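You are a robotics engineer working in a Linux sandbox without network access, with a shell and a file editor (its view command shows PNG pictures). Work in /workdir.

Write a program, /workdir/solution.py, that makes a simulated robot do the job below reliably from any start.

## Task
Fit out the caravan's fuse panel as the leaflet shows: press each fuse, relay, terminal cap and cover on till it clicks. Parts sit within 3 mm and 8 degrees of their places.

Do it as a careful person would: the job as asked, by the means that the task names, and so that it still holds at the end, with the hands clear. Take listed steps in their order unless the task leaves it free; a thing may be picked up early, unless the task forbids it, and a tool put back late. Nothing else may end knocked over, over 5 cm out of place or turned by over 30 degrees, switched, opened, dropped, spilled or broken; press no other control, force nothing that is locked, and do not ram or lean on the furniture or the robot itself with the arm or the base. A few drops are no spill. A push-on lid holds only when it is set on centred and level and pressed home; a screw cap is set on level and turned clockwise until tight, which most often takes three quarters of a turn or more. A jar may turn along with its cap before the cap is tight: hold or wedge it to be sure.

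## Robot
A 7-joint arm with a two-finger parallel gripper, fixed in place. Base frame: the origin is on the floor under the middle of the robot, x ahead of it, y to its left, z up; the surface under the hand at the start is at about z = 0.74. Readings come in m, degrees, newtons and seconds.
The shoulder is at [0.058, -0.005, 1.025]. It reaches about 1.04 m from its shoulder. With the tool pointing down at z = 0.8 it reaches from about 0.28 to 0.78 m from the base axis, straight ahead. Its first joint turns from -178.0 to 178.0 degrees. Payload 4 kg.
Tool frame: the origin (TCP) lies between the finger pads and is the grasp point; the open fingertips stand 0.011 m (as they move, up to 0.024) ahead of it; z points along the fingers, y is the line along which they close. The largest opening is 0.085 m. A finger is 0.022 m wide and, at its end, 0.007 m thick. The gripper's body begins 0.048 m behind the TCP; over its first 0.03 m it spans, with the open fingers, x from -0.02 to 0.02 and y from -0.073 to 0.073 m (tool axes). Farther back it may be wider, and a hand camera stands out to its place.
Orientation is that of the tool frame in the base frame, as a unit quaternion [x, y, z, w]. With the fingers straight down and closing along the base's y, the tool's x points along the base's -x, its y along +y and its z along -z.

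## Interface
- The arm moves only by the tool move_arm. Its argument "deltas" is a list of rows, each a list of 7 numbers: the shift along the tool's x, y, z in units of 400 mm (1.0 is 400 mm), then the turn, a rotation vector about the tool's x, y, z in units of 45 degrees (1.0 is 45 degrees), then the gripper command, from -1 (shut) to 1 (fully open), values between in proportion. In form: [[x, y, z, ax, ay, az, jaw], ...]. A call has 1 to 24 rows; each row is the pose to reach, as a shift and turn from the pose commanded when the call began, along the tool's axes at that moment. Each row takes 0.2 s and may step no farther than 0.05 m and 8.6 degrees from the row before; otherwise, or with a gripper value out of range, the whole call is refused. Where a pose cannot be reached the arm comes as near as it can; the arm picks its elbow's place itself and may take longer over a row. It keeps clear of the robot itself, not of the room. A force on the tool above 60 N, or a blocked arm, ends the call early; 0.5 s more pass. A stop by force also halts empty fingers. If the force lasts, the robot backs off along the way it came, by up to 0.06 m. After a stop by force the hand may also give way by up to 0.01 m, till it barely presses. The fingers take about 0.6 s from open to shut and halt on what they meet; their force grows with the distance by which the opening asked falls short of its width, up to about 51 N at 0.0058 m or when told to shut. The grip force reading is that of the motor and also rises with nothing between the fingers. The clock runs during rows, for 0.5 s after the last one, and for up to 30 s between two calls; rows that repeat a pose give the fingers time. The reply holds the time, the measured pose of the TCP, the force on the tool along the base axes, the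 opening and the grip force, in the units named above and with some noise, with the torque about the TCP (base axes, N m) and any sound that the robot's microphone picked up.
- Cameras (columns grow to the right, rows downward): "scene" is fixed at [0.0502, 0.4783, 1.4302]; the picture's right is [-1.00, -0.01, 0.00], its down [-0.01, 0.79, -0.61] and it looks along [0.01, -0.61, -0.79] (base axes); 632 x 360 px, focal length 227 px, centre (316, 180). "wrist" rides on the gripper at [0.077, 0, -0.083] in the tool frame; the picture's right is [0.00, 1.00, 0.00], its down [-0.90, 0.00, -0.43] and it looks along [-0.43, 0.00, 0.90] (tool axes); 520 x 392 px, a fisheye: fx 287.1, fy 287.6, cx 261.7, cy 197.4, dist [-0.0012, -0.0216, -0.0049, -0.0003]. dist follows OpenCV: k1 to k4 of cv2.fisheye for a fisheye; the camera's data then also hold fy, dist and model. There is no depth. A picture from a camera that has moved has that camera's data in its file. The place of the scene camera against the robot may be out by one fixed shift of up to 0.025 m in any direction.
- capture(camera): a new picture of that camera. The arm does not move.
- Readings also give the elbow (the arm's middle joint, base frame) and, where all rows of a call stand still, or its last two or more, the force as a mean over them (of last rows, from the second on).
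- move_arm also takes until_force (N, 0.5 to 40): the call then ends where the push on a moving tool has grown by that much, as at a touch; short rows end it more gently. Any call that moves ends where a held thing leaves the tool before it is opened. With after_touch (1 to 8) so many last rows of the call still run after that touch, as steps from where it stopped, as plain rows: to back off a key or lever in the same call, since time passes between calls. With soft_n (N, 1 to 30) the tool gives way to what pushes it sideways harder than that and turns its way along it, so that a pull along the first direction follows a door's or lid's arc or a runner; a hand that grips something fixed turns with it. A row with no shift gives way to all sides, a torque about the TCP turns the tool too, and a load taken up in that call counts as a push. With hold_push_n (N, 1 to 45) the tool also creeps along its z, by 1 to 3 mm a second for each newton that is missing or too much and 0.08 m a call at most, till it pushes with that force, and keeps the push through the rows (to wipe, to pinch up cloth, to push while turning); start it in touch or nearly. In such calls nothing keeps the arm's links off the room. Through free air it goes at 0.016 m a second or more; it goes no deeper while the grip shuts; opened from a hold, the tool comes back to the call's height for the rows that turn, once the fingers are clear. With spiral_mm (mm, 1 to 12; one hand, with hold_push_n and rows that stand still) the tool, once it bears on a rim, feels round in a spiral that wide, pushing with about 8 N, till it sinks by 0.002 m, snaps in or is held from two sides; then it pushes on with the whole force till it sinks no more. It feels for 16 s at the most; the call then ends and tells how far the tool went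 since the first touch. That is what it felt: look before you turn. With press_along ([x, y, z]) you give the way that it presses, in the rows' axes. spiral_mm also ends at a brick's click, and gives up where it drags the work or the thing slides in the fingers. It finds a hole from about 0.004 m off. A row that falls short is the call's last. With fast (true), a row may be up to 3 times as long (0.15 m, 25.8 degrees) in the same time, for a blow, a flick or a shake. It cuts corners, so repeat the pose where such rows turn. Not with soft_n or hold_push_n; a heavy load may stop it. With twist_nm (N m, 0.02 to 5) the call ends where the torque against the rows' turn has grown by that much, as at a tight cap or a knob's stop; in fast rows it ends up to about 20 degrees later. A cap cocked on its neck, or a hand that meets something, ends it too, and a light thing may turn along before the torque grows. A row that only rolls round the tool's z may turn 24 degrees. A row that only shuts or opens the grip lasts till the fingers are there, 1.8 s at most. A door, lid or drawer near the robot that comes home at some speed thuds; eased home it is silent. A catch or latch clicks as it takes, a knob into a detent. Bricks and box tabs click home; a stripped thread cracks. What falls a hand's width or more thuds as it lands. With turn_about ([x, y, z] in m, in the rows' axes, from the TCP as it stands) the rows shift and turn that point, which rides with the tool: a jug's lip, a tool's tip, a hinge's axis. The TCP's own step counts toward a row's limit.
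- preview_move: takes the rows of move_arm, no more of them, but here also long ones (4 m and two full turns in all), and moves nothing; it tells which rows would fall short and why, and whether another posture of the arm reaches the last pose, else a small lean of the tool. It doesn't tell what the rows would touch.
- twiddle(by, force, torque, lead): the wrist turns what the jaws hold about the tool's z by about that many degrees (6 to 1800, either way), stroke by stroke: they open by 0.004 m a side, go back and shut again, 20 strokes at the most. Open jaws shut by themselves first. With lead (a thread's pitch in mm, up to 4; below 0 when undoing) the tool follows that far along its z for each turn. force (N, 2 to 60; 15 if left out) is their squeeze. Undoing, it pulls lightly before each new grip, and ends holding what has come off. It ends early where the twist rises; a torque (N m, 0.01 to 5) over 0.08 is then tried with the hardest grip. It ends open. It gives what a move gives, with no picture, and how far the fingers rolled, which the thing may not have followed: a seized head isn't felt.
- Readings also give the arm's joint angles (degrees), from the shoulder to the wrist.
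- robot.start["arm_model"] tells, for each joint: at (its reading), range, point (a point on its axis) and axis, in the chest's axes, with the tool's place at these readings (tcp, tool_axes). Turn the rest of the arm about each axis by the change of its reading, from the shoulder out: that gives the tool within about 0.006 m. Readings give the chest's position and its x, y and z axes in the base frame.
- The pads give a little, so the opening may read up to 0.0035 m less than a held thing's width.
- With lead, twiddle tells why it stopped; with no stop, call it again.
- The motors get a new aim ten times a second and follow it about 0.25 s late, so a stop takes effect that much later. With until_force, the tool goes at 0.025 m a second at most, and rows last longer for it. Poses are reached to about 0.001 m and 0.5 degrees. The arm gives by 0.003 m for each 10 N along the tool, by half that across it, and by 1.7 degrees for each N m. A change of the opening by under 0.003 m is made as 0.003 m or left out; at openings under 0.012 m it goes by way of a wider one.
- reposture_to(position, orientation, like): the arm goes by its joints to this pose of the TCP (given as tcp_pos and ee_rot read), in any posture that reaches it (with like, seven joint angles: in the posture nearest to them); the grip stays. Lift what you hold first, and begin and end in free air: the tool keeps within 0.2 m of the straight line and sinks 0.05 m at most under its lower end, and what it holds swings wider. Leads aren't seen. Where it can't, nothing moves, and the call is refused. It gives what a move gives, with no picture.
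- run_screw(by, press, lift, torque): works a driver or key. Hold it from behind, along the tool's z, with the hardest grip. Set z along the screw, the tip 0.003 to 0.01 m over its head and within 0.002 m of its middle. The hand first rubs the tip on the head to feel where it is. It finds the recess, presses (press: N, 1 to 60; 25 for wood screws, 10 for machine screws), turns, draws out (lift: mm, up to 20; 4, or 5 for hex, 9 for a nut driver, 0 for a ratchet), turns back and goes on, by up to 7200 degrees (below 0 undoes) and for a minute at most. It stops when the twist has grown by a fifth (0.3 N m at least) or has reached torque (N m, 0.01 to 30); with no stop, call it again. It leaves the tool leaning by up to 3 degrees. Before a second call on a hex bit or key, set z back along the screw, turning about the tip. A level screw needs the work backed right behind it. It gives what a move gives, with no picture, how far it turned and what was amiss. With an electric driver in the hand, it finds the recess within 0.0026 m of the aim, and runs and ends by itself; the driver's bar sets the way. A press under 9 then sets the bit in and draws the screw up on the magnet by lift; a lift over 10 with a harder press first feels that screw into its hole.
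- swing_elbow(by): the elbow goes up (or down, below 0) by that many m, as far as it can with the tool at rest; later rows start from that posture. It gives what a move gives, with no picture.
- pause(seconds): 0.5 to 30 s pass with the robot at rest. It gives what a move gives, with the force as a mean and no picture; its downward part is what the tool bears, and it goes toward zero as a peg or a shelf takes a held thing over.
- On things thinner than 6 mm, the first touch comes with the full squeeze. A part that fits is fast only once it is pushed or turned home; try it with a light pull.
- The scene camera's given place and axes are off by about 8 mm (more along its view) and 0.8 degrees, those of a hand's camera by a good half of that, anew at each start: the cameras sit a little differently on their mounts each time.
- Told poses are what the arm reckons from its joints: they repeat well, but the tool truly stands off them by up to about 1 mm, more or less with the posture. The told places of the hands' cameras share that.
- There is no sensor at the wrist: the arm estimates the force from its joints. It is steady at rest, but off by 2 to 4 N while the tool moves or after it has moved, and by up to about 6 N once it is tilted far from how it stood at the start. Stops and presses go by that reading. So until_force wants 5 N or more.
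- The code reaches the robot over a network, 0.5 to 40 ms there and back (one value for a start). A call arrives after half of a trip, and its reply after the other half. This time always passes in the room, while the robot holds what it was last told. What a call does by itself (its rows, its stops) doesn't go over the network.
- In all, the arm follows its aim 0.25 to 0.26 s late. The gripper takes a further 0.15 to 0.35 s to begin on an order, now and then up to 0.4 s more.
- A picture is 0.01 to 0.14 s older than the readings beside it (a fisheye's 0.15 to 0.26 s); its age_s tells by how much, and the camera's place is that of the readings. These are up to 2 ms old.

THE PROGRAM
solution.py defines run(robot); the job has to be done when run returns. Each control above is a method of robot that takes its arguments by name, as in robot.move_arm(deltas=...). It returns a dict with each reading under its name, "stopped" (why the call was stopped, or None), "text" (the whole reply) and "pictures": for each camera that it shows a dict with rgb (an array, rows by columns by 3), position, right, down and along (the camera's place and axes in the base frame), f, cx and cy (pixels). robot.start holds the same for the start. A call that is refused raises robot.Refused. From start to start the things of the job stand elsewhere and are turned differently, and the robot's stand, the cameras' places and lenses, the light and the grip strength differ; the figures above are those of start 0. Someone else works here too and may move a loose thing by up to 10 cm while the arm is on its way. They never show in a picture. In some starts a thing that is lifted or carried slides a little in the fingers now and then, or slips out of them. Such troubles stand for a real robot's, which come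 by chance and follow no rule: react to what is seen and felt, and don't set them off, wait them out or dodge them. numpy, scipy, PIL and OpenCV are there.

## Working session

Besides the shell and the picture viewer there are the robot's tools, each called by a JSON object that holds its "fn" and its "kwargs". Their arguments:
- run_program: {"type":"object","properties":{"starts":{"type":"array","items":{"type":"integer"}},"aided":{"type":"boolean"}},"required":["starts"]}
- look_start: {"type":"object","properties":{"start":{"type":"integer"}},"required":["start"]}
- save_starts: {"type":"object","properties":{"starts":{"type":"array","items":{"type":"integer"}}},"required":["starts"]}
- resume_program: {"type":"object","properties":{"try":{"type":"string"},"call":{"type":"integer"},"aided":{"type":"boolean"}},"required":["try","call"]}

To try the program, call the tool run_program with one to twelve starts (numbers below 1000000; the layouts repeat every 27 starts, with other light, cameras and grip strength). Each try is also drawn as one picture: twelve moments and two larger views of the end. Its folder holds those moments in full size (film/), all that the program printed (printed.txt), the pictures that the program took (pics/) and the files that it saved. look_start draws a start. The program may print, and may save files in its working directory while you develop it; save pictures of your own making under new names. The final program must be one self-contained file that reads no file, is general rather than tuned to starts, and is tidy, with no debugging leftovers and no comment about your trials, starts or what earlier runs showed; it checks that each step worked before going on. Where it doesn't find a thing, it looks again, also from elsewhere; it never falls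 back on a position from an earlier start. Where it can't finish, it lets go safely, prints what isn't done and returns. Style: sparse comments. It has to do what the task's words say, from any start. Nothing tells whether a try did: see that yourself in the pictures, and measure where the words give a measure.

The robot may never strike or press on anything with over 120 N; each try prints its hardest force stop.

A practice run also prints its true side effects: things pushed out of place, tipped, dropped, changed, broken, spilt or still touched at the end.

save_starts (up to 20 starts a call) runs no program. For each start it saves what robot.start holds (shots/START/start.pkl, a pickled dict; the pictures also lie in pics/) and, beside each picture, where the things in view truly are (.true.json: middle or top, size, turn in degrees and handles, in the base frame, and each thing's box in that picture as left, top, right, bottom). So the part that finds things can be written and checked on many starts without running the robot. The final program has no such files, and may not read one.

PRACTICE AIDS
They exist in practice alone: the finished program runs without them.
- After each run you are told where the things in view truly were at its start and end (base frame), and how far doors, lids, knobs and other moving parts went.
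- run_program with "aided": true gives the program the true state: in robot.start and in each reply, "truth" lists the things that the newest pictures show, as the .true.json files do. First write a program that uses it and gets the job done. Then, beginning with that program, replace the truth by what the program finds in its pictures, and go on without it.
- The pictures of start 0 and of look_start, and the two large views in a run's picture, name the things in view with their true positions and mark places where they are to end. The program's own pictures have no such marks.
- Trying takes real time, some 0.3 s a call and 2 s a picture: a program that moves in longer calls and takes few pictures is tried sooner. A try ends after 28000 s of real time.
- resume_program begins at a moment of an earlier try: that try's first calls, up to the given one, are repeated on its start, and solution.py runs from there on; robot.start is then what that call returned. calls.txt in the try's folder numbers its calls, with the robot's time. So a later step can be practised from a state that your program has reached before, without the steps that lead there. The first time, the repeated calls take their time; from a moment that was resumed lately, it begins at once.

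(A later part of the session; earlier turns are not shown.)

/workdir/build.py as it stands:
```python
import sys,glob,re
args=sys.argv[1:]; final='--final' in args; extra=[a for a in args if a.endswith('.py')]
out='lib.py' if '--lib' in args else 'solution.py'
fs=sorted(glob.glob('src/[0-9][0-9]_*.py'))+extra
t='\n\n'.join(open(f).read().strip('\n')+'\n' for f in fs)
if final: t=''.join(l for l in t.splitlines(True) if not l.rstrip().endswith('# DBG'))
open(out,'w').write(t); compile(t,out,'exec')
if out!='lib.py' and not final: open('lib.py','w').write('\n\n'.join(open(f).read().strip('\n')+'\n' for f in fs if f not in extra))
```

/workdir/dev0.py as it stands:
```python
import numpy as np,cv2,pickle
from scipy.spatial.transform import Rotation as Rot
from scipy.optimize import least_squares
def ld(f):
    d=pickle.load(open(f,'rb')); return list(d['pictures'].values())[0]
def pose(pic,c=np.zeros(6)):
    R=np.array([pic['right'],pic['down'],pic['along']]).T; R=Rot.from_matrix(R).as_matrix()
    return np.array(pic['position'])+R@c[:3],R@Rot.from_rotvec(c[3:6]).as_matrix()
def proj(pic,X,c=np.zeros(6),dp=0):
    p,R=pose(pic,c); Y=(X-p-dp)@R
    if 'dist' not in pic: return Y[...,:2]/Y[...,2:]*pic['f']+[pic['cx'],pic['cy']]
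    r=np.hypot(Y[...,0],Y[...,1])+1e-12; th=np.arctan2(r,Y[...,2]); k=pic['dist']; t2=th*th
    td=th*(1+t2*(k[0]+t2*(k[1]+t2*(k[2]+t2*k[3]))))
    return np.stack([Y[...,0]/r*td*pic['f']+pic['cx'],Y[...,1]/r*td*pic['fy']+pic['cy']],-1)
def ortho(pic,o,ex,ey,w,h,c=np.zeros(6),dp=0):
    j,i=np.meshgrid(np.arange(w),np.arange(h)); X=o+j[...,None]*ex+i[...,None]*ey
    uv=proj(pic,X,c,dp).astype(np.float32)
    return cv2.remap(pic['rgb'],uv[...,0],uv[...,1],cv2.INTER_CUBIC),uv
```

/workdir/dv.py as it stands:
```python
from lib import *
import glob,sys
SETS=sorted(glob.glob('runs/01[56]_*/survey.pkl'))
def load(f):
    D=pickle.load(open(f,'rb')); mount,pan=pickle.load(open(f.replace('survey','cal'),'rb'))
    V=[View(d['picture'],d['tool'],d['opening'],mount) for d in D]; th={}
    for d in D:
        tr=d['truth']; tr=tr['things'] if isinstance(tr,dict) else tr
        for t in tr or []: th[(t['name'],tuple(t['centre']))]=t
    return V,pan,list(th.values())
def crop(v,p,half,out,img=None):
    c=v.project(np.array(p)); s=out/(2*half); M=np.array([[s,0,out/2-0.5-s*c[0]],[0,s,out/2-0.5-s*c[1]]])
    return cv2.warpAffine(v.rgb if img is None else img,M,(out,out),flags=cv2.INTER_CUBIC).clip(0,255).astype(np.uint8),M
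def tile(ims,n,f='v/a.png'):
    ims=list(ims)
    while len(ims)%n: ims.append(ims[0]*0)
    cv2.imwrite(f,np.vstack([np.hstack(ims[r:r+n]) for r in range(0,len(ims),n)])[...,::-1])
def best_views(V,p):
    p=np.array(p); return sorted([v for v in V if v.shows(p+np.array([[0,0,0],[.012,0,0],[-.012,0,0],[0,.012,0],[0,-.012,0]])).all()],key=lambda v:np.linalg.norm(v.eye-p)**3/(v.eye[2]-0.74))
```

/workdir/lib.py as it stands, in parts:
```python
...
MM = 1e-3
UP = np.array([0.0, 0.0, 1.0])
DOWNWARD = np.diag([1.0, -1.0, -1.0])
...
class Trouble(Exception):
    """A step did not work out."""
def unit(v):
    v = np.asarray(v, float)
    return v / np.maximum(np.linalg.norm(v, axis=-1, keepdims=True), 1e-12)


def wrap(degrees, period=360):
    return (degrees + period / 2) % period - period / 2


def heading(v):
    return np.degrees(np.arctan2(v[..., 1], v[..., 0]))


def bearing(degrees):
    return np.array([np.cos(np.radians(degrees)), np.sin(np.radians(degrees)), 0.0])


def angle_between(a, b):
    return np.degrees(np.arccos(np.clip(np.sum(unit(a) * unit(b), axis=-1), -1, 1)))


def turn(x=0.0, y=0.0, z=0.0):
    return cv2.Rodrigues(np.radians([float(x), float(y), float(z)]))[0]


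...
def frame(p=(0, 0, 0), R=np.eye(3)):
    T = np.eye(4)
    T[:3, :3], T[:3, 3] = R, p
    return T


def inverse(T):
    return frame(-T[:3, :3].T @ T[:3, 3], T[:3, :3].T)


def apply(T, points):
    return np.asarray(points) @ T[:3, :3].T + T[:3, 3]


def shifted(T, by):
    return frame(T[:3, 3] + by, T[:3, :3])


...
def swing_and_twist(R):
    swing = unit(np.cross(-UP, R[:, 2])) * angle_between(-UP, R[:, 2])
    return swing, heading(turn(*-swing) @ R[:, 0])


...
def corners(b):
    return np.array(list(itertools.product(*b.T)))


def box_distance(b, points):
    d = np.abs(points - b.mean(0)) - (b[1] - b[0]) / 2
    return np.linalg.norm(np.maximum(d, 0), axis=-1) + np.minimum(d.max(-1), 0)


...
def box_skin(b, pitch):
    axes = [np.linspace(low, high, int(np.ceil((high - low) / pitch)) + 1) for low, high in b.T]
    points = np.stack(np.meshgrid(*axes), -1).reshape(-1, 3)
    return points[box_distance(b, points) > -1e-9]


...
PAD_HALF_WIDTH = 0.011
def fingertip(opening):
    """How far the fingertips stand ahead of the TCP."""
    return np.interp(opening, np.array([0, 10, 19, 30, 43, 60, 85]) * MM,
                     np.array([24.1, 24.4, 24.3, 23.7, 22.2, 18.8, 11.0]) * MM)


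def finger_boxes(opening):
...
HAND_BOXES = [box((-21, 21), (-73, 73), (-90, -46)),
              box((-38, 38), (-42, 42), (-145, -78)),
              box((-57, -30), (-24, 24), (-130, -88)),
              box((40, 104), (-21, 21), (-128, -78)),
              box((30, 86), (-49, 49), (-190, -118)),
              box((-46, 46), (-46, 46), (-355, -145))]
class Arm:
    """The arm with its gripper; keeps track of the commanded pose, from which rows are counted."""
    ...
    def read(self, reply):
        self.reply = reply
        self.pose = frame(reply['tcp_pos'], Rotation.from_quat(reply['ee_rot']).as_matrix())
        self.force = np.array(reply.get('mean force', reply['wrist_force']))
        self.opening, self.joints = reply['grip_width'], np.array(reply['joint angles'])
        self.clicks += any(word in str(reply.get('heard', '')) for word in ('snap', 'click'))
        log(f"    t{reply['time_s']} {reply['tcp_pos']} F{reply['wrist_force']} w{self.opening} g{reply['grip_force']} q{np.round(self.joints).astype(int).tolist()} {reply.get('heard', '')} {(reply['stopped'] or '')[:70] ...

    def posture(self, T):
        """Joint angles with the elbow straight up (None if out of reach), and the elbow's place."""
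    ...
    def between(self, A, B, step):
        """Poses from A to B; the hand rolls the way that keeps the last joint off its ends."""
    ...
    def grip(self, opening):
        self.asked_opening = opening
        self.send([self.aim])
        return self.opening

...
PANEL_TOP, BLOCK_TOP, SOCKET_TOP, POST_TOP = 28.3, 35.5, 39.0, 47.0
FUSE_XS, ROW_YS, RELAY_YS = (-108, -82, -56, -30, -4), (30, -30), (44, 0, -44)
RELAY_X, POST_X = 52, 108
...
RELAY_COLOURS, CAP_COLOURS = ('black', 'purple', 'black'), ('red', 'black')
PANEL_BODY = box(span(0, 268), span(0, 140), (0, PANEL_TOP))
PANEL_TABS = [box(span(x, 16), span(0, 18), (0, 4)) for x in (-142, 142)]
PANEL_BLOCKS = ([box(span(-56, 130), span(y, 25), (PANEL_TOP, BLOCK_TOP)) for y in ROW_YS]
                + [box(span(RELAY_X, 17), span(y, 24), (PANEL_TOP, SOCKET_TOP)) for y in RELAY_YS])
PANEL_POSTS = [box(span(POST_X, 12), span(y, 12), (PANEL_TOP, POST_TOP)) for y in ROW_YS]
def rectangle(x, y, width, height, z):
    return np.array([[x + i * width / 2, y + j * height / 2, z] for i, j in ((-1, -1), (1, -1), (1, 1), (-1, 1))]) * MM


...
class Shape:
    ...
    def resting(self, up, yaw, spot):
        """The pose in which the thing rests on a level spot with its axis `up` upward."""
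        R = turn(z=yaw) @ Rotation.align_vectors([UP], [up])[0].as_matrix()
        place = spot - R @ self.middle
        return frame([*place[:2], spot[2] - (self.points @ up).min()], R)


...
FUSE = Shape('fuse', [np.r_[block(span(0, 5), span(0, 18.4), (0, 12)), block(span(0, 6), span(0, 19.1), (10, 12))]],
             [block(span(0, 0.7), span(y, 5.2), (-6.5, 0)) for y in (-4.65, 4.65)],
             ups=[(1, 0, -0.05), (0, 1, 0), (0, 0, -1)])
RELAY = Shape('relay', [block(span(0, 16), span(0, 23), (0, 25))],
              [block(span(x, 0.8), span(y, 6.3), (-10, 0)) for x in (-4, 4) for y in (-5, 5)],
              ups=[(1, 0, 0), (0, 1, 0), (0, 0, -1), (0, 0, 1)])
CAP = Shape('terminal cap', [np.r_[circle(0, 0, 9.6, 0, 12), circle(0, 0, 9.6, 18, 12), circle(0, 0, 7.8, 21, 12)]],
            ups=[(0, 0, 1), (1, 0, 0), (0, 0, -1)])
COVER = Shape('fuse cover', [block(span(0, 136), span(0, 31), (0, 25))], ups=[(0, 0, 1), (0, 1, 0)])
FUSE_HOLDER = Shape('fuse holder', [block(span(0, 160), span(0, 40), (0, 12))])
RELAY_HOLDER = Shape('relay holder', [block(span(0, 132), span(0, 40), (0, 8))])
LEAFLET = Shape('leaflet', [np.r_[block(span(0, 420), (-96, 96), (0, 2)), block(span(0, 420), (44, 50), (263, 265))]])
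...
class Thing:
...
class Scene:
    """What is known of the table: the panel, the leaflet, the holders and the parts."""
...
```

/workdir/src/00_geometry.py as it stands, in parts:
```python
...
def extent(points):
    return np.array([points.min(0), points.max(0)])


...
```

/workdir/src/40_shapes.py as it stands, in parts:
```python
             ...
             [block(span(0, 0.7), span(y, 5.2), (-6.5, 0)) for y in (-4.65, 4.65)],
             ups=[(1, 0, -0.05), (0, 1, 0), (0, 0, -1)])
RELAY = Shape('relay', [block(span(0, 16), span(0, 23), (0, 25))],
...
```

```bash
cd /workdir && cat > src/60_planning.py <<'E'
PANEL_SKIN = np.concatenate([box_skin(b, 4 * MM) for b in [PANEL_BODY] + PANEL_TABS + PANEL_BLOCKS + PANEL_POSTS])
LEANS = (0, 12, -12, 24, -24, 36, 48, 57, 65)
# How far above a part's origin the fingers stay as it goes in. A fuse is too low to be seated in the grip.
FINGER_ROOM = {FUSE: -2.8 * MM, RELAY: 2.5 * MM, CAP: 7 * MM, COVER: 9 * MM}


class Seat:
    """Where a part belongs. `mouth` is how high above it the part first meets its socket."""

    def __init__(self, shape, paint, x, y, z, mouth, name):
        self.shape, self.paint, self.mouth, self.name = shape, paint, mouth * MM, name
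        self.place = np.array([x, y, z]) * MM


ROWS = list(zip(ROW_YS, ('back', 'front')))
SEATS = ([Seat(FUSE, paint, x, y, BLOCK_TOP, 6.5, f'{paint} fuse in place {k + 1} of the {row} row')
          for (y, row), paints in zip(ROWS, ROW_COLOURS) for k, (x, paint) in enumerate(zip(FUSE_XS, paints))]
         + [Seat(RELAY, paint, RELAY_X, y, SOCKET_TOP, 10, f'{paint} relay in socket {k + 1}')
            for k, (y, paint) in enumerate(zip(RELAY_YS, RELAY_COLOURS))]
         + [Seat(CAP, paint, POST_X, y, PANEL_TOP, POST_TOP - PANEL_TOP, f'{paint} terminal cap')
            for y, paint in zip(ROW_YS, CAP_COLOURS)]
         + [Seat(COVER, 'clear', FUSE_XS[2], y, PANEL_TOP, BLOCK_TOP - PANEL_TOP, f'cover of the {row} row')
            for y, row in ROWS])


def spins(shape):
    """The turns about its own z that leave a part as it is."""
    return [frame(R=turn(z=angle)) for angle in range(0, 360, 20 if shape is CAP else 180)]


def boxes_distance(boxes, points):
    d = np.abs(points[:, None] - boxes.mean(1)) - (boxes[:, 1] - boxes[:, 0]) / 2
    return (np.linalg.norm(np.maximum(d, 0), axis=-1) + np.minimum(d.max(-1), 0)).min(1)


class Hand:
    """The room that the hand takes, with the fingers anywhere between two openings, and with its load."""

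    def __init__(self, opening, closing_to=None, load=None):
        fingers = finger_boxes(opening)
        if closing_to is not None:
            fingers = [extent(np.r_[a, b]) for a, b in zip(fingers, finger_boxes(closing_to))]
        self.boxes = np.array(fingers + HAND_BOXES + ([] if load is None else [extent(load)]))
        self.trunk = self.boxes[self.boxes[:, 1, 2] < -0.015]
        self.corners, self.trunk_corners = (np.concatenate([corners(b) for b in some]) for some in (self.boxes, self.trunk))
        self.reach = extent(self.corners) + [[-0.025], [0.025]]

    def lowest(self, T):
        return apply(T, self.corners)[:, 2].min()


class Room:
    """What the hand must keep clear of, as points on the things' surfaces."""

    def __init__(self, scene, but=None, floor=0.0):
        self.table = scene.table
        things = [thing for thing in scene.things if thing is not but]
        clouds = [apply(scene.panel, PANEL_SKIN)] + [apply(thing.pose, thing.shape.skin) for thing in things]
        margins = np.repeat([0] + [0.012 * (thing.shape is LEAFLET) for thing in things], [len(cloud) for cloud in clouds])
        points = np.concatenate(clouds)
        above = points[:, 2] > max(floor, self.table) + 1.5 * MM
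        self.points, self.margins = points[above], margins[above]

    def clearance(self, hand, T):
        local = apply(inverse(T), self.points)
        near = np.all((local > hand.reach[0]) & (local < hand.reach[1]), axis=1)
        over_table = apply(T, hand.trunk_corners)[:, 2].min() - self.table
        distances = boxes_distance(hand.boxes, local[near]) - self.margins[near]
        return distances.min(initial=min(3 * over_table - 5 * MM, 0.025))

    def distance(self, shape, pose):
        return box_distance(shape.bounds, apply(inverse(pose), self.points)).min()


class Grasp:
    """A way to take a part: the tool's pose, and the part's pose in the tool once the fingers have squared it."""

    def __init__(self, shape, pose, axis, tool, feel, margin=5 * MM):
        self.shape, self.pose, self.axis, self.tool, self.feel = shape, pose, axis, tool, feel
        self.width = np.ptp(shape.bounds[:, axis])
        self.opening = self.width + 2 * margin
        self.close_at(tool)

    def close_at(self, tool):
        held, middle = inverse(tool) @ self.pose, self.shape.bounds.mean(0)
        across = held[:3, self.axis] * np.sign(held[1, self.axis])
        R = turn(*np.degrees(np.cross(across, [0, 1, 0]))) @ held[:3, :3]
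        self.held = frame(apply(held, middle) * [1, 0, 1] - R @ middle, R)
        self.load = apply(self.held, self.shape.points)


def hand_turns(part, up, for_seat):
    """Tool axes that close across a part and could then hold it with its axis `up` upward."""
    for spin, axis in itertools.product(spins(part.shape), range(part.shape is CAP, 3)):
        pose = part.pose @ spin
        if np.ptp(part.shape.bounds[:, axis]) > 0.06 or abs(up[axis]) > 0.1:
            continue
        for across in (pose[:3, axis], -pose[:3, axis]):
            slope = round(np.degrees(np.arcsin(np.clip(across[2], -1, 1))))
            for rise, lean in itertools.product({slope} if for_seat else {slope, 0, 10, -10, 20, -20}, LEANS):
                if abs(rise) > 35 or abs(rise - slope) > 21:
                    continue
                R = turn(z=heading(across) + 90) @ turn(x=-rise) @ turn(y=-lean) @ DOWNWARD
                upward = R.T @ pose[:3, :3] @ up
                lean_after = np.degrees(np.arctan2(upward[0], -upward[2]))
                if -29 < lean_after < (29 if for_seat else 65.5):
                    cost = abs(rise - slope) / 8 + abs(rise) / 20 + (abs(lean) + abs(lean_after)) / 50 + 2.5 * (axis == 2)
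                    yield R, pose, axis, cost


def grasp_options(part, up, for_seat):
    """Grasps that would hold the part, whatever stands around: each as a cost and the arguments of a Grasp."""
    shape, options = part.shape, []
    along, heights = (a.ravel() * MM for a in np.meshgrid(np.arange(-18, 19, 1 if for_seat else 3), (0, 3, 6, 9, 12)))
    for R, pose, axis, cost in hand_turns(part, up, for_seat):
        low, high = shape.bounds[:, axis]
        tip, reach = fingertip(high - low), (high - low) / 2 + 0.009
        ends = np.array([[x, y, tip] for x in (-PAD_HALF_WIDTH, PAD_HALF_WIDTH) for y in (-reach, reach)]) @ R.T
        middle = apply(pose, shape.bounds.mean(0))
        places = middle - tip * R[:, 2] + along[:, None] * unit(np.cross(UP, R[:, 1]))
        places[:, 2] = part.bottom + heights - ends[:, 2].min()
        places += R[:, 1] * [1, 1, 0] * ((middle - places) @ R[:, 1])[:, None]
        hold, offside = 1.0, 0.0
        for end in (low, high):
            face = (apply(pose, shape.skin[np.abs(shape.skin[:, axis] - end) < 0.6 * shape.pitch]) - places[:, None]) @ R
            inside = (np.abs(face[..., 0]) < PAD_HALF_WIDTH) & (face[..., 2] < tip) & (face[..., 2] > tip - 0.036)
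            hold = np.minimum(hold, inside.sum(1) / min(face.shape[1], 280 * MM ** 2 / shape.pitch ** 2))
            offside += np.abs(face[..., 0].mean(1)) / 2
        good = hold > (0.3 if for_seat else 0.45)
        if for_seat:
            good &= ((places[:, None] + ends - pose[:3, 3]) @ pose[:3, 2]).min(1) >= FINGER_ROOM[shape]
        costs = cost + 6 * (1 - hold) + offside / (8 * MM) + np.abs(heights - 3 * MM) / (30 * MM)
        options += [(costs[i], (shape, pose, axis, frame(places[i], R), heights[i] == 0)) for i in np.nonzero(good)[0]]
    return sorted(options, key=lambda option: option[0])


class Planner:
    def __init__(self, arm, scene):
        self.arm, self.scene = arm, scene
        self.failed = []

    def grasps(self, part, up, for_seat=False):
        """The grasps that the arm can make on a part where it lies, the best first."""
        room, options, hands = Room(self.scene, part, part.bottom), grasp_options(part, up, for_seat), {}
        queue = sorted((cost + extra, k, margin, False) for k, (cost, _) in enumerate(options)
                       for margin, extra in ((5 * MM, 0), (2.5 * MM, 1.2)))
        while queue:
            cost, k, margin, checked = heapq.heappop(queue)
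            grasp = Grasp(*options[k][1], margin)
            if checked:
                grasp.cost = cost  # DBG
                yield grasp
                continue
            ease = min(self.arm.ease(grasp.tool), self.arm.ease(shifted(grasp.tool, 0.05 * UP)))
            if ease < 0 or (for_seat and not self.handy(grasp.tool)):
                continue
            if grasp.opening not in hands:
                hands[grasp.opening] = Hand(grasp.opening, grasp.width)
            hand = hands[grasp.opening]
            clearance = room.clearance(hand, grasp.tool)
            if clearance > 0.8 * MM and boxes_distance(hand.trunk, apply(grasp.held, part.shape.skin)).min() > 3 * MM:
                repeats = sum(np.linalg.norm(T[:3, 3] - grasp.tool[:3, 3]) < 0.012
                              and np.sum(T[:3, :3] * grasp.tool[:3, :3]) > 2.9 for T in self.failed)
                cost += 0.7 * max(6 - clearance / MM, 0) + max(15 - ease, 0) / 10 + 2 * repeats
                heapq.heappush(queue, (cost + abs(self.arm.roll(grasp.tool) + 60) / 200, k, margin, True))

    def handy(self, tool):
        """Whether a part taken so can be turned upright without a wide swing of the arm."""
        distance = np.linalg.norm((tool[:3, 3] - self.arm.shoulder)[:2])
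        return angle_between(tool[:3, 2], -UP) < 40 or (68 < abs(self.arm.roll(tool)) < 130 and 0.27 < distance < 0.58)

    def seated_tool(self, grasp, seat):
        """The tool's pose with the held part on its seat, or None if the hand has no room there."""
        room, hand, found = Room(self.scene), Hand(grasp.width + 8 * MM), []
        for spin in spins(seat.shape):
            tool = self.scene.panel @ frame(seat.place) @ spin @ inverse(grasp.held)
            ease = self.arm.ease(tool)
            clearance = room.clearance(hand, shifted(tool, 6 * MM * UP)) if ease > 0 else 0
            if clearance > 1.5 * MM:
                twist = wrap(swing_and_twist(tool[:3, :3])[1] - heading(self.scene.panel[:3, 0]))
                found.append((max(3 - clearance / MM, 0) + max(10 - ease, 0) / 10 + abs(twist) / 180, tool))
        return min(found, key=lambda each: each[0])[1] if found else None

    def direct_grasp(self, part, seat):
        """A grasp with which the part goes straight to its seat, or None."""
        squarely = max(np.max(part.shape.ups @ (part.pose @ spin)[2, :3]) for spin in spins(part.shape)) > 0.995
        if not squarely or abs(part.bottom - self.scene.table) > 1.5 * MM:
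            return None
        for grasp in itertools.islice(self.grasps(part, UP, True), 8):
            if self.seated_tool(grasp, seat) is not None:
                return grasp

    def stages(self, shape, up, seat, but):
        """Poses on the free table from which a part resting with its axis `up` upward can go to its seat."""
        model = Thing(shape, seat.paint, shape.resting(up, 0, self.scene.table * UP))
        options = (Grasp(*arguments) for _, arguments in grasp_options(model, UP, True)[:40])
        grasp = next((grasp for grasp in options if self.seated_tool(grasp, seat) is not None), None)
        if grasp is None:
            return
        room, hand = Room(self.scene, but), Hand(grasp.opening, grasp.width)
        goal, base = apply(self.scene.panel, seat.place), self.arm.shoulder * [1, 1, 0]
        spots = [(base + r * bearing(azimuth), azimuth) for r in np.arange(0.31, 0.55, 0.025)
                 for azimuth in heading(goal - base) + np.arange(-70, 71, 5)]
        places = [(np.linalg.norm((spot - goal)[:2]) + 0.01 * k, spot, azimuth + roll) for spot, azimuth in spots
                  for k, roll in enumerate((-90, -103, -78, -116)) if self.scene.inside(spot) > 0.08]
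        places += [(cost + 0.1, spot, twist + 180) for cost, spot, twist in places]
        for _, spot, twist in sorted(places, key=lambda place: place[0]):
            placing = frame(spot, turn(z=twist - swing_and_twist(grasp.tool[:3, :3])[1]))
            tool = placing @ grasp.tool
            if (room.distance(shape, placing @ model.pose) > 0.03 and self.handy(tool) and self.arm.ease(tool) > 8
                    and room.clearance(hand, tool) > 9 * MM):
                yield placing @ model.pose

    def staging(self, grasps, up, seat, but=None):
        """The first of the grasps that can set the part down on a stage, with the part's and the tool's pose there."""
        room, stages = Room(self.scene, but), self.stages(seat.shape, up, seat, but)
        for grasp in grasps:
            hand = Hand(grasp.opening, grasp.width)
            stages, again = itertools.tee(stages)
            for stage in itertools.islice(again, 150):
                tool = stage @ inverse(grasp.held)
                short = self.scene.table - hand.lowest(tool)
                if short > 4 * MM:
                    break
                tool = shifted(tool, max(short, 0) * UP)
                if self.arm.ease(tool) > 5 and room.clearance(hand, tool) > 6 * MM:
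                    return grasp, stage, tool
        return None

    def plan(self, part, seat):
        """A grasp, with the stage and the tool's pose there if the part has to be taken anew; None if there is none."""
        grasp = self.direct_grasp(part, seat)
        if grasp:
            return grasp, None, None
        for up in part.shape.ups:
            found = self.staging(itertools.islice(self.grasps(part, up), 25), up, seat, part)
            if found:
                return found
        return None

    def route(self, target, opening, load=None):
        """Rows to a pose over whatever stands in the way. A load is carried low and round the panel."""
        start, room, hand = self.arm.aim, Room(self.scene), Hand(opening, self.arm.opening, load)
        ring = apply(self.scene.panel, rectangle(0, 0, 380, 250, 0))
        detours = [[]] + [[ring[k]] for k in range(4)] + [[ring[k], ring[(k + way) % 4]] for k in range(4) for way in (1, -1)]
        options = []
        for via in detours:
            line = np.array([start[:3, 3], *via, target[:3, 3]]) * [1, 1, 0]
            middles = np.linspace(line[:-1], line[1:], 40)
            over = box_distance(PANEL_BODY, apply(inverse(self.scene.panel), middles) * [1, 1, 0]) < 0.025
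            length = np.linalg.norm(np.diff(line, axis=0), axis=1) @ (1 + 3 * (load is not None) * over.mean(0))
            lifts = (0.03, 0.045, 0.065, 0.085, 0.12, 0.17, 0.23)[0 if load is not None else 2:]
            options += [(length + 2 * lift, via, lift) for lift in lifts]
        for margin, least_ease in ((0.012, -3), (0.005, -15)):
            for _, via, lift in sorted(options, key=lambda option: option[0]):
                A, B = (shifted(T, max(self.scene.table + lift - hand.lowest(T), 0) * UP) for T in (start, target))
                z = np.linspace(A[2, 3], B[2, 3], len(via) + 2)[1:-1]
                via = [[*point[:2], height] for point, height in zip(via, z)]
                if all(self.arm.ease(T) > least_ease and room.clearance(hand, T) > margin
                       and hand.lowest(T) > self.scene.table + margin for T in [A] + self.arm.between(A, B, 0.02, via)):
                    step = 0.04 if load is None else 0.03
                    rise, fall = (self.arm.between(*ends, 0.025) * (ends[0][2, 3] != ends[1][2, 3]) for ends in ((start, A), (B, target)))
                    return rise + rise[-1:] + self.arm.between(A, B, step, via) + [B] * bool(fall) + fall
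        raise Trouble('there is no free way')
E
python3 - <<'E'
s=open('/workdir/src/60_planning.py').read()
s=s.replace("self.arm.between(*ends, 0.025) * (ends[0][2, 3] != ends[1][2, 3]) for","self.arm.between(*ends, 0.025) * bool(ends[0][2, 3] != ends[1][2, 3]) for")
open('/workdir/src/60_planning.py','w').write(s)
E
python3 build.py --lib && cat > t4.py <<'E'
from dv import *
import lib
class R: start=pickle.load(open(sorted(glob.glob('shots/*/start.pkl'))[0],'rb'))
SH={s.name:s for s in (FUSE,RELAY,CAP,COVER,FUSE_HOLDER,RELAY_HOLDER,LEAFLET)}
def desc(arm,T):
    sw,tw=swing_and_twist(T[:3,:3]); u=T[2,:3]
    return f'r{np.hypot(*T[:2,3]):.2f} az{heading(T[:3,3]):.0f} z{T[2,3]:.4f} roll{arm.roll(T):.0f} lean{np.degrees(np.arctan2(u[0],-u[2])):.0f} rise{np.degrees(np.arcsin(u[1])):.0f}'
_l=lib.log; lib.log=lambda *a:None
for f in (SETS if len(sys.argv)<2 else [SETS[int(i)] for i in sys.argv[1:]]):
    V,pan,th=load(f); sc=Scene(pan,V); sc.things=[Thing(SH[n],p,T) for n,p,T in pickle.load(open(f.replace('survey','things'),'rb'))]
    arm=Arm(R); P=Planner(arm,sc); print(f)
    for seat in SEATS:
        c=[t for t in sc.things if t.shape is seat.shape and t.paint==seat.paint and not t.fitted]
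        t0=time.time(); part=c[0]; pl=P.plan(part,seat)
        if pl is None: print('  NONE',seat.name,part.middle.round(3),apply(inverse(pan),part.middle).round(3),round(time.time()-t0,1))
        else:
            g,st,tool=pl; msg=f'  {part} c{g.cost:.1f} ax{g.axis} o{(g.opening-g.width)/MM:.0f} {desc(arm,g.tool)}'
            try:
                arm.aim=shifted(g.tool,0.03*UP); arm.opening=g.width
                if st is not None:
                    part.pose=st; rt=P.route(shifted(tool,0.02*UP),g.width,g.load); msg+=f' -> {desc(arm,tool)} n{len(rt)} h{max(T[2,3] for T in rt):.2f}'
                    g=P.direct_grasp(part,seat); msg+=f' | {desc(arm,g.tool)} c{g.cost:.1f}' if g else ' | NO SECOND'
                    arm.aim=shifted(g.tool,0.03*UP)
                sc.things.remove(part); tl=P.seated_tool(g,seat); rt=P.route(shifted(tl,(seat.mouth+0.01)*UP),g.width,g.load); sc.things.append(part)
                msg+=f' => {desc(arm,tl)} n{len(rt)} h{max(T[2,3] for T in rt):.2f}'
            except Trouble as e: msg+=' TROUBLE '+str(e)
            if len(sys.argv)>1 or pl[0].cost>4 or 'TROUBLE' in msg: print(msg,round(time.time()-t0,1))
        part.pose=pan@frame(seat.place); part.fitted=True
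E
python3 t4.py 0 | cut -c1-260
```

```text
runs/015_start5/survey.pkl
  red fuse c0.4 ax1 o10 r0.49 az-20 z0.7643 roll-74 lean0 rise0 -> r0.51 az-26 z0.7643 roll90 lean0 rise-0 n22 h0.79 | r0.51 az-23 z0.7602 roll-92 lean65 rise0 c6.9 => r0.65 az-32 z0.8004 roll-99 lean-28 rise0 n18 h0.84 0.4
  orange fuse c0.4 ax1 o10 r0.47 az-54 z0.7643 roll-55 lean0 rise0 -> r0.49 az-28 z0.7643 roll90 lean-0 rise0 n24 h0.79 | r0.49 az-25 z0.7602 roll-93 lean65 rise0 c6.9 => r0.64 az-35 z0.8004 roll-97 lean-28 rise-0 n18 h0.84 0.4
  blue fuse c0.8 ax1 o10 r0.50 az-39 z0.7643 roll21 lean0 rise0 -> r0.51 az-26 z0.7643 roll90 lean-0 rise-0 n13 h0.79 | r0.51 az-23 z0.7602 roll-92 lean65 rise0 c6.9 => r0.64 az-37 z0.8004 roll-94 lean-28 rise0 n18 h0.84 0.4
  red fuse c0.4 ax1 o10 r0.61 az-86 z0.7643 roll-81 lean0 rise0 -> r0.49 az-28 z0.7643 roll-90 lean-0 rise0 n21 h0.79 | r0.49 az-25 z0.7602 roll-93 lean65 rise0 c6.9 => r0.63 az-39 z0.8004 roll-92 lean-28 rise0 n18 h0.84 0.4
  yellow fuse c0.7 ax1 o10 r0.44 az-37 z0.7643 roll-122 lean0 rise0 -> r0.49 az-30 z0.7643 roll-90 lean-0 rise-0 n8 h0.79 | r0.49 az-28 z0.7602 roll-93 lean65 rise0 c6.9 => r0.63 az-42 z0.8004 roll-89 lean-28 rise-0 n18 h0.84 0.4
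  blue fuse c2.4 ax1 o10 r0.74 az-32 z0.7643 roll7 lean0 rise0 -> r0.51 az-24 z0.7643 roll-103 lean-0 rise-0 n18 h0.81 | r0.52 az-22 z0.7602 roll-105 lean65 rise0 c7.0 => r0.59 az-31 z0.8004 roll-101 lean-28 rise0 n18 h0.84 0.4
  green fuse c0.5 ax1 o10 r0.63 az-2 z0.7643 roll-38 lean0 rise0 -> r0.51 az-27 z0.7643 roll-90 lean-0 rise-0 n12 h0.79 | r0.51 az-25 z0.7602 roll-92 lean65 rise0 c6.9 => r0.58 az-34 z0.8004 roll-98 lean-28 rise-0 n18 h0.84 0.3
  orange fuse c0.5 ax1 o10 r0.58 az-19 z0.7643 roll-19 lean0 rise0 -> r0.49 az-29 z0.7643 roll90 lean-0 rise0 n15 h0.79 | r0.49 az-27 z0.7602 roll-93 lean65 rise0 c6.9 => r0.58 az-36 z0.8004 roll-95 lean-28 rise-0 n18 h0.84 0.4
  yellow fuse c6.9 ax1 o10 r0.45 az-11 z0.7602 roll-93 lean65 rise0 => r0.57 az-39 z0.8004 roll-92 lean-28 rise-0 n18 h0.84 0.1
  red fuse c0.7 ax1 o10 r0.68 az-77 z0.7643 roll17 lean0 rise0 -> r0.46 az-34 z0.7643 roll90 lean-0 rise-0 n21 h0.81 | r0.46 az-32 z0.7602 roll-93 lean65 rise0 c6.9 => r0.57 az-41 z0.8004 roll-89 lean-28 rise0 n18 h0.84 0.5
  black relay c0.4 ax1 o10 r0.46 az-44 z0.7671 roll-116 lean0 rise0 -> r0.46 az-34 z0.7671 roll-90 lean0 rise0 n7 h0.80 | r0.46 az-32 z0.7601 roll-93 lean65 rise0 c2.4 => r0.64 az-46 z0.8123 roll-85 lean-25 rise-0 n19 h0.87 2.3
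  purple relay c0.4 ax1 o10 r0.73 az-48 z0.7671 roll-9 lean0 rise0 -> r0.45 az-44 z0.7671 roll-78 lean0 rise0 n22 h0.81 | r0.45 az-41 z0.7601 roll-81 lean65 rise0 c2.3 => r0.60 az-46 z0.8123 roll-84 lean-25 rise0 n17 h0.85 0.8
  black relay c0.6 ax1 o10 r0.74 az-43 z0.7671 roll-148 lean0 rise0 -> r0.45 az-44 z0.7671 roll102 lean0 rise0 n36 h0.81 | r0.45 az-41 z0.7601 roll-81 lean65 rise0 c2.3 => r0.56 az-46 z0.8123 roll-84 lean-25 rise-0 n17 h0.85 0.9
  red terminal cap c3.2 ax1 o10 r0.52 az-63 z0.7733 roll-54 lean0 rise0 => r0.63 az-50 z0.8016 roll-80 lean0 rise0 n11 h0.84 0.5
  black terminal cap c3.6 ax1 o10 r0.39 az-49 z0.7733 roll-54 lean0 rise0 => r0.57 az-51 z0.8016 roll-79 lean0 rise0 n12 h0.84 0.7
  clear fuse cover c0.5 ax1 o10 r0.71 az-24 z0.7726 roll-126 lean0 rise0 => r0.64 az-35 z0.8009 roll-96 lean0 rise0 n11 h0.84 0.3
  clear fuse cover c7.8 ax1 o10 r0.91 az-27 z0.7728 roll71 lean24 rise20 -> r0.48 az-33 z0.7741 roll-91 lean24 rise0 n32 h0.87 | r0.48 az-34 z0.7726 roll-90 lean0 rise0 c0.4 => r0.58 az-34 z0.8009 roll-97 lean0 rise0 n9 h0.84 2.2
```

```bash
cd /workdir && sed -i 's/ups=\[(1, 0, -0.05), (0, 1, 0), (0, 0, -1)\]/ups=[(1, 0, 0.05), (0, 1, 0), (0, 0, -1)]/' src/40_shapes.py && sed -i 's/FUSE: -2.8 \* MM/FUSE: -2.2 * MM/' src/60_planning.py && python3 build.py --lib && python3 t3.py > /dev/null; sed -i "s/pl\[0\].cost>4 or/(pl[0].cost>5 and st is not None) or 'NO SEC' in msg or/" t4.py; python3 t4.py | cut -c1-230
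```

```text
runs/015_start5/survey.pkl
  clear fuse cover c7.8 ax1 o10 r0.91 az-27 z0.7728 roll71 lean24 rise20 -> r0.48 az-33 z0.7741 roll-91 lean24 rise0 n32 h0.87 | r0.48 az-34 z0.7726 roll-90 lean0 rise0 c0.4 => r0.58 az-34 z0.8009 roll-97 lean0 rise0 n9 h0.84 2.4
runs/015_start7/survey.pkl
  orange fuse c7.7 ax1 o10 r0.86 az-36 z0.7625 roll58 lean57 rise0 -> r0.40 az-1 z0.7625 roll92 lean57 rise-0 n25 h0.80 | r0.40 az3 z0.7602 roll-93 lean65 rise0 c6.5 => r0.52 az-1 z0.8001 roll-89 lean-22 rise-0 n17 h0.84 0.6
  red fuse c11.4 ax2 o10 r0.80 az17 z0.7661 roll159 lean-12 rise0 -> r0.40 az-1 z0.7671 roll1 lean-12 rise-3 n27 h0.80 | r0.40 az2 z0.7602 roll-93 lean65 rise0 c6.5 => r0.52 az-7 z0.8001 roll-82 lean-22 rise-0 n17 h0.84 2.8
runs/016_start27/survey.pkl
  NONE cover of the front row [0.701 0.388 0.756] [-0.388  0.151  0.015] 0.6
runs/016_start28/survey.pkl
  NONE yellow fuse in place 4 of the front row [ 0.265 -0.863  0.743] [0.473 0.199 0.003] 0.1
runs/016_start29/survey.pkl
runs/016_start30/survey.pkl
  blue fuse c10.8 ax2 o10 r0.50 az39 z0.7643 roll-65 lean0 rise0 -> r0.41 az-2 z0.7653 roll-14 lean0 rise3 n16 h0.80 | r0.42 az-5 z0.7602 roll80 lean65 rise0 c7.0 => r0.59 az9 z0.8001 roll-100 lean-22 rise-0 n29 h0.84 2.6
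  NONE green fuse in place 2 of the front row [0.71  0.094 0.743] [-0.044  0.16   0.003] 2.6
  NONE red fuse in place 5 of the front row [ 0.67  -0.456  0.743] [0.506 0.12  0.003] 2.7
runs/016_start31/survey.pkl
  NONE orange fuse in place 3 of the front row [0.772 0.17  0.743] [-0.17   0.223  0.003] 0.2
  yellow fuse c5.1 ax1 o10 r0.84 az27 z0.7667 roll-146 lean-24 rise0 -> r0.42 az12 z0.7667 roll89 lean-24 rise0 n33 h0.80 | r0.42 az14 z0.7602 roll-93 lean65 rise0 c6.5 => r0.52 az2 z0.8001 roll-92 lean-22 rise0 n17 h0.84 0.6
  NONE cover of the front row [0.589 0.445 0.756] [-0.445  0.04   0.015] 0.6
runs/016_start33/survey.pkl
  yellow fuse c6.1 ax2 o10 r0.56 az27 z0.7643 roll-35 lean0 rise0 -> r0.44 az-16 z0.7653 roll-14 lean0 rise3 n18 h0.81 | r0.44 az-19 z0.7602 roll80 lean65 rise0 c7.0 => r0.58 az-1 z0.8001 roll-89 lean-22 rise0 n27 h0.84 2.2
runs/016_start35/survey.pkl
  NONE orange fuse in place 2 of the back row [ 0.275 -0.586  0.743] [0.319 0.009 0.003] 0.5
  NONE purple relay in socket 2 [ 0.355 -0.802  0.748] [0.415 0.218 0.008] 2.6
  NONE cover of the back row [ 0.569 -0.072  0.756] [-0.252 -0.147  0.015] 1.0
runs/016_start36/survey.pkl
runs/016_start37/survey.pkl
  orange fuse c6.8 ax2 o10 r0.69 az2 z0.7661 roll-141 lean-12 rise0 -> r0.40 az17 z0.7671 roll-14 lean-12 rise3 n23 h0.80 | r0.39 az13 z0.7602 roll80 lean65 rise0 c7.0 => r0.58 az6 z0.8001 roll-97 lean-22 rise0 n32 h0.84 2.5
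  orange fuse c7.5 ax1 o5 r0.84 az-32 z0.7667 roll32 lean24 rise0 -> r0.39 az2 z0.7667 roll-91 lean24 rise0 n24 h0.80 | r0.40 az4 z0.7602 roll-93 lean65 rise0 c6.5 => r0.52 az4 z0.8001 roll-95 lean-22 rise0 n17 h0.84 0.6
  NONE cover of the back row [0.397 0.273 0.756] [-0.273 -0.152  0.015] 0.8
runs/016_start38/survey.pkl
  red fuse c6.7 ax1 o10 r0.57 az-21 z0.7643 roll-89 lean0 rise0 -> r0.39 az-18 z0.7643 roll-77 lean0 rise-0 n13 h0.81 | r0.39 az-15 z0.7602 roll-81 lean65 rise0 c6.4 => r0.52 az-7 z0.8001 roll-82 lean-22 rise-0 n17 h0.84 1.7
runs/016_start39/survey.pkl
  orange fuse c5.0 ax1 o10 r0.82 az-17 z0.7667 roll-129 lean-24 rise0 -> r0.44 az15 z0.7667 roll-89 lean-24 rise0 n26 h0.82 | r0.44 az18 z0.7602 roll-93 lean65 rise0 c6.5 => r0.53 az10 z0.8001 roll-101 lean-22 rise0 n17 h0.84 0.5
  NONE yellow fuse in place 4 of the front row [0.725 0.457 0.743] [-0.408  0.174  0.003] 0.1
runs/016_start40/survey.pkl
  blue fuse c9.7 ax2 o10 r0.65 az5 z0.7643 roll-161 lean0 rise0 -> r0.41 az9 z0.7653 roll1 lean-0 rise-3 n27 h0.83 | r0.42 az12 z0.7602 roll-93 lean65 rise0 c6.5 => r0.59 az9 z0.8001 roll-100 lean-22 rise-0 n17 h0.84 1.3
  red fuse c6.2 ax1 o10 r0.78 az25 z0.7661 roll79 lean12 rise0 -> r0.44 az16 z0.7661 roll-90 lean12 rise-0 n27 h0.80 | r0.44 az19 z0.7602 roll-93 lean65 rise0 c6.5 => r0.58 az6 z0.8001 roll-97 lean-22 rise-0 n17 h0.84 0.6
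  clear fuse cover c7.2 ax1 o10 r0.88 az23 z0.7724 roll-6 lean36 rise20 -> r0.45 az17 z0.7736 roll-105 lean36 rise0 n33 h0.96 | r0.44 az16 z0.7726 roll-103 lean0 rise0 c0.4 => r0.53 az11 z0.8009 roll-103 lean0 rise0 n9 h0.84 4.8
```

```bash
cd /workdir && cat > e11.py <<'E'
from dv import *
from e7 import over
SH={s.name:s for s in (FUSE,RELAY,CAP,COVER,FUSE_HOLDER,RELAY_HOLDER,LEAFLET)}
ims=[]
for n,p in (('28',(0.265,-0.863)),('30',(0.71,0.094)),('30',(0.67,-0.456)),('31',(0.772,0.17)),('35',(0.275,-0.586)),('35',(0.355,-0.802)),('39',(0.725,0.457)),('40',(0.65,0.056))):
    f=[s for s in SETS if s.endswith(f'start{n}/survey.pkl')][0]; V,pan,th=load(f); T=[(SH[a],c) for a,b,c in pickle.load(open(f.replace('survey','things'),'rb'))]
    p=np.array([*p,0.743]); v=best_views(V,p)[0]
    ims.append(over(v,[(s,c) for s,c in T if np.linalg.norm(c[:3,3]-p)<0.12 or s is LEAFLET],p,50,400))
    t=min(T,key=lambda t:np.linalg.norm(t[1][:3,3]-p)); print(n,np.hypot(*p[:2]),wrap(heading(-t[1][:3,2])-heading(p)),[k for k in th if np.linalg.norm(k['centre']-p)<0.015])
tile(ims,4)
E
python3 e11.py | cut -c1-250
```

```text
28 0.9027701811646195 -50.648961186048126 [{'name': 'yellow fuse', 'centre': [0.262, -0.866, 0.743], 'size': [0.006, 0.019, 0.019], 'yaw': -122.0, 'tilt': 87, 'foot_top_z': [0.739, 0.746]}]
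30 0.7161955040350365 83.86238072299096 [{'name': 'green fuse', 'centre': [0.71, 0.097, 0.743], 'size': [0.006, 0.019, 0.019], 'yaw': 93.0, 'tilt': 87, 'foot_top_z': [0.739, 0.746]}]
30 0.8104541936469946 -106.67079083881336 [{'name': 'red fuse', 'centre': [0.667, -0.458, 0.743], 'size': [0.006, 0.019, 0.019], 'yaw': -137.0, 'tilt': 87, 'foot_top_z': [0.739, 0.746]}]
31 0.7904960467959343 -107.28496517156265 [{'name': 'orange fuse', 'centre': [0.772, 0.167, 0.743], 'size': [0.006, 0.019, 0.019], 'yaw': -93.0, 'tilt': 87, 'foot_top_z': [0.739, 0.746]}]
35 0.6473183142782227 -111.26479219745991 [{'name': 'orange fuse', 'centre': [0.272, -0.585, 0.743], 'size': [0.006, 0.019, 0.019], 'yaw': -176.0, 'tilt': 87, 'foot_top_z': [0.739, 0.746]}]
35 0.8770570106897271 94.60581862122478 [{'name': 'purple relay', 'centre': [0.359, -0.798, 0.748], 'size': [0.016, 0.023, 0.035], 'yaw': 29.0, 'tilt': 90, 'foot_top_z': [0.74, 0.756]}]
39 0.8570145856401745 -105.4844215220441 [{'name': 'yellow fuse', 'centre': [0.725, 0.453, 0.743], 'size': [0.006, 0.019, 0.019], 'yaw': -70.0, 'tilt': 87, 'foot_top_z': [0.739, 0.746]}]
40 0.6524078478988431 109.62007714166486 []
```

View /workdir/v/a.png

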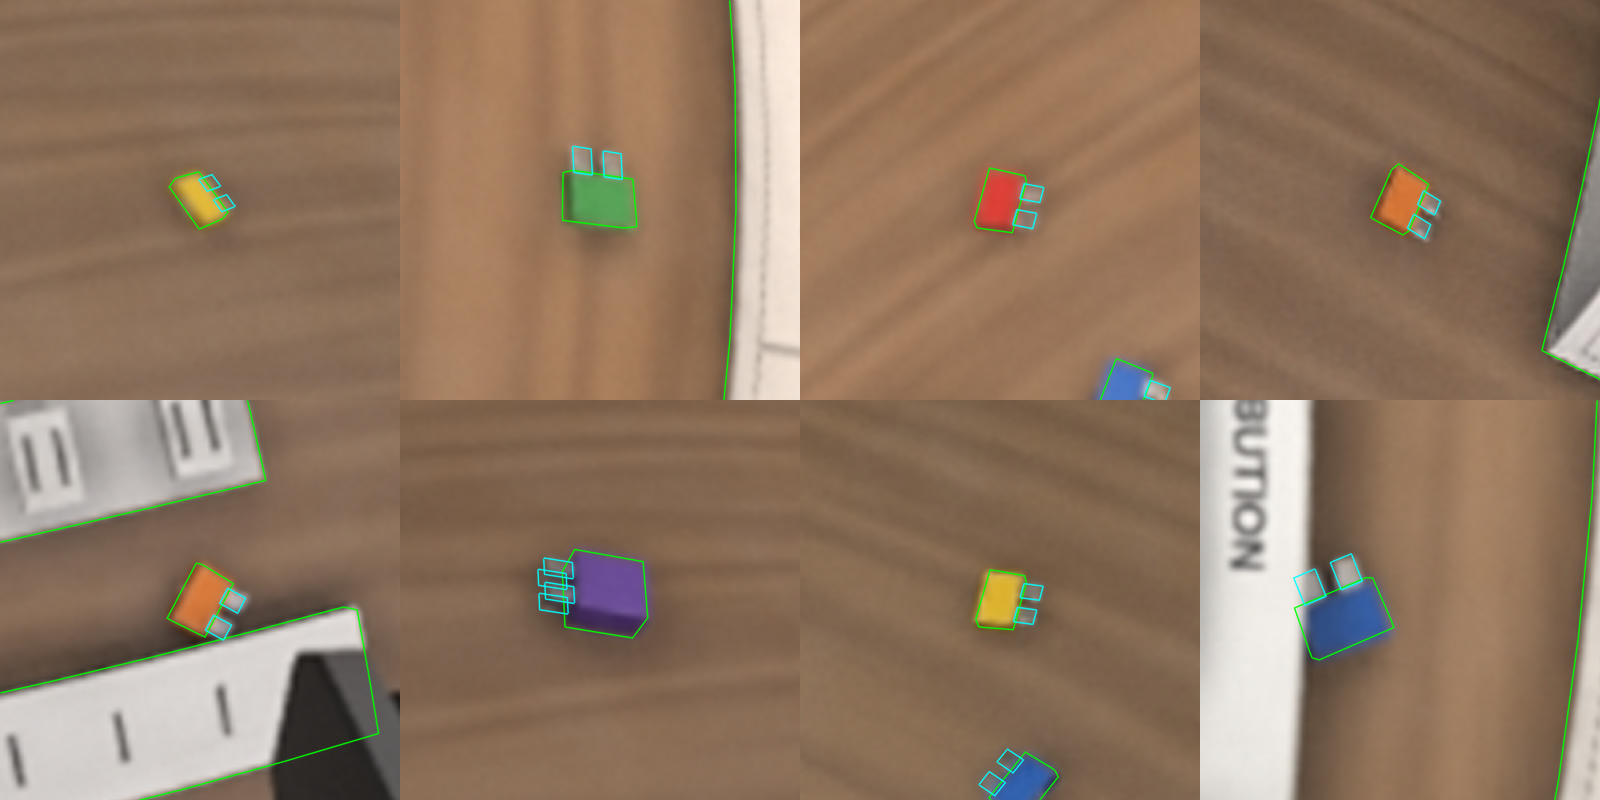

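```bash
cd /workdir && cat > e12.py <<'E'
from dv import *
import lib
class R: start=pickle.load(open(sorted(glob.glob('shots/*/start.pkl'))[0],'rb'))
SH={s.name:s for s in (FUSE,RELAY,CAP,COVER,FUSE_HOLDER,RELAY_HOLDER,LEAFLET)}
arm=Arm(R); print(arm.limits.tolist(),arm.upper_arm,arm.forearm,arm.hand,arm.shoulder)
def desc(arm,T):
    u=T[2,:3]; return f'r{np.hypot(*T[:2,3]):.2f} z{T[2,3]:.4f} roll{arm.roll(T):.0f} lean{np.degrees(np.arctan2(u[0],-u[2])):.0f} rise{np.degrees(np.arcsin(u[1])):.0f}'
for n,p in (('28',(0.265,-0.863)),('30',(0.71,0.094)),('30',(0.67,-0.456)),('31',(0.772,0.17)),('35',(0.275,-0.586)),('35',(0.355,-0.802)),('39',(0.725,0.457)),('27',(0.701,0.388))):
    f=[s for s in SETS if s.endswith(f'start{n}/survey.pkl')][0]; V,pan,th=load(f); sc=Scene(pan,V); sc.things=[Thing(SH[n],p,T) for n,p,T in pickle.load(open(f.replace('survey','things'),'rb'))]
    part=min(sc.things,key=lambda t:np.linalg.norm(t.middle[:2]-p)); P=Planner(arm,sc); room=Room(sc,part); print(n,part)
    for up in part.shape.ups[:2]:
        ops=grasp_options(part,up,False); rows={}
        for c,a in ops:
            g=Grasp(*a); k=(g.axis,desc(arm,g.tool)[14:])
            if k in rows: continue
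            q=arm.posture(g.tool)[0]; rows[k]=(round(arm.ease(g.tool)),round(room.clearance(Hand(g.opening,g.width),g.tool)/MM),None if q is None else q.round().astype(int).tolist())
        for k,v in sorted(rows.items(),key=lambda kv:-min(kv[1][0],kv[1][1]*3))[:5]: print('   ',up.round(1),k,v)
E
python3 e12.py
```

```text
    t0.0 [0.5409, 0.0541, 0.9962] F[0.0, 0.0, 0.0] w0.0851 g0.1 q[-24, 36, -54, 81, 29, 78, 150]  
[[-175.0, 175.0], [-126.0, 126.0], [-175.0, 175.0], [2.0, 145.0], [-175.0, 175.0], [-117.0, 117.0], [-175.0, 175.0]] 0.4207644399999999 0.31433701 0.3094999999999999 [0.06   0.     1.0248]
28 yellow fuse
    [1. 0. 0.] (1, 'roll-48 lean65 rise0') (-6, -3, [-59, 96, 0, 10, 70, 60, -95])
    [1. 0. 0.] (1, 'roll-47 lean0 rise0') (-90, 25, None)
    [1. 0. 0.] (1, 'roll133 lean0 rise0') (-90, 25, None)
    [1. 0. 0.] (2, 'roll-137 lean0 rise0') (-90, 25, None)
    [1. 0. 0.] (2, 'roll43 lean0 rise0') (-90, 25, None)
30 green fuse
    [1. 0. 0.] (2, 'roll-7 lean12 rise0') (30, 14, [9, 55, 0, 73, 3, 40, -10])
    [1. 0. 0.] (1, 'roll-98 lean12 rise0') (33, 1, [14, 66, 0, 49, 13, 69, -108])
    [1. 0. 0.] (1, 'roll82 lean-12 rise0') (33, 1, [14, 66, 0, 49, 13, 69, 72])
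    [1. 0. 0.] (1, 'roll-97 lean24 rise0') (27, 1, [19, 70, 0, 43, 23, 76, -115])
    [1. 0. 0.] (1, 'roll83 lean-24 rise0') (27, 1, [19, 70, 0, 43, 23, 76, 65])
30 red fuse
    [1. 0. 0.] (2, 'roll-14 lean12 rise0') (21, 25, [-36, 71, 0, 37, 4, 61, -17])
    [1. 0. 0.] (2, 'roll166 lean-12 rise0') (-4, 25, [-36, 71, 0, 37, 4, 61, 163])
    [1. 0. 0.] (1, 'roll-104 lean0 rise0') (-90, 25, None)
    [1. 0. 0.] (1, 'roll76 lean0 rise0') (-90, 25, None)
    [1. 0. 0.] (1, 'roll-105 lean0 rise0') (-90, 25, None)
31 orange fuse
    [1. 0. 0.] (1, 'roll72 lean0 rise0') (-9, 5, [13, 83, 0, 7, 0, 90, 72])
    [1. 0. 0.] (1, 'roll-108 lean0 rise0') (-9, -7, [13, 83, 0, 7, 0, 90, -108])
    [1. 0. 0.] (1, 'roll71 lean12 rise0') (10, -7, [9, 75, 0, 26, -12, 76, 79])
    [1. 0. 0.] (2, 'roll162 lean-12 rise0') (0, -8, [15, 65, 0, 49, 5, 54, 158])
    [1. 0. 0.] (2, 'roll-18 lean12 rise0') (33, -8, [15, 65, 0, 49, 5, 54, -22])
35 orange fuse
    [1. 0. 0.] (1, 'roll73 lean12 rise0') (43, -3, [-75, 57, 0, 68, -15, 53, 88])
    [1. 0. 0.] (1, 'roll-107 lean-12 rise0') (43, -3, [-75, 57, 0, 68, -15, 53, -92])
    [1. 0. 0.] (1, 'roll-106 lean0 rise0') (47, -5, [-70, 59, 0, 64, 0, 57, -106])
    [1. 0. 0.] (1, 'roll74 lean0 rise0') (47, -5, [-70, 59, 0, 64, 0, 57, 74])
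    [1. 0. 0.] (1, 'roll-107 lean0 rise0') (47, -5, [-69, 59, 0, 63, 0, 58, -107])
35 purple relay
    [1. 0. 0.] (2, 'roll8 lean36 rise0') (15, 25, [-72, 69, 0, 52, -15, 25, 22])
    [1. 0. 0.] (2, 'roll10 lean24 rise10') (12, 25, [-67, 76, 0, 28, 9, 51, 3])
    [1. 0. 0.] (2, 'roll8 lean24 rise0') (5, 25, [-71, 79, 0, 21, -5, 56, 11])
    [1. 0. 0.] (2, 'roll-172 lean-24 rise0') (-10, 25, [-71, 79, 0, 21, -5, 56, -169])
    [1. 0. 0.] (2, 'roll-170 lean-24 rise-10') (-12, 25, [-67, 76, 0, 28, 9, 51, -177])
    [0. 1. 0.] (2, 'roll8 lean65 rise0') (-80, 11, [-74, 72, 0, 76, -160, 34, 169])
    [0. 1. 0.] (2, 'roll-172 lean65 rise0') (-90, 11, None)
    [0. 1. 0.] (2, 'roll-179 lean65 rise-10') (-90, 9, None)
    [0. 1. 0.] (2, 'roll14 lean65 rise10') (-92, 9, [-71, 71, 0, 78, -172, 34, -173])
39 yellow fuse
    [1. 0. 0.] (1, 'roll72 lean0 rise0') (-90, 25, None)
    [1. 0. 0.] (1, 'roll-108 lean0 rise0') (-90, 25, None)
    [1. 0. 0.] (2, 'roll162 lean0 rise0') (-90, 25, None)
    [1. 0. 0.] (2, 'roll-18 lean0 rise0') (-90, 25, None)
    [1. 0. 0.] (1, 'roll73 lean0 rise0') (-90, 25, None)
27 clear fuse cover
    [1. 0. 0.] (2, 'roll-4 lean65 rise20') (-53, -3, [47, 66, 0, 98, 133, 55, -145])
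    [1. 0. 0.] (2, 'roll-3 lean65 rise20') (-53, -3, [47, 67, 0, 96, 133, 54, -144])
    [1. 0. 0.] (2, 'roll-10 lean65 rise10') (-61, 7, [44, 66, 0, 98, 141, 52, -158])
    [1. 0. 0.] (2, 'roll-9 lean65 rise10') (-61, 11, [44, 66, 0, 97, 141, 51, -157])
    [1. 0. 0.] (2, 'roll-16 lean65 rise0') (-71, 13, [41, 66, 0, 98, 151, 51, -171])
```

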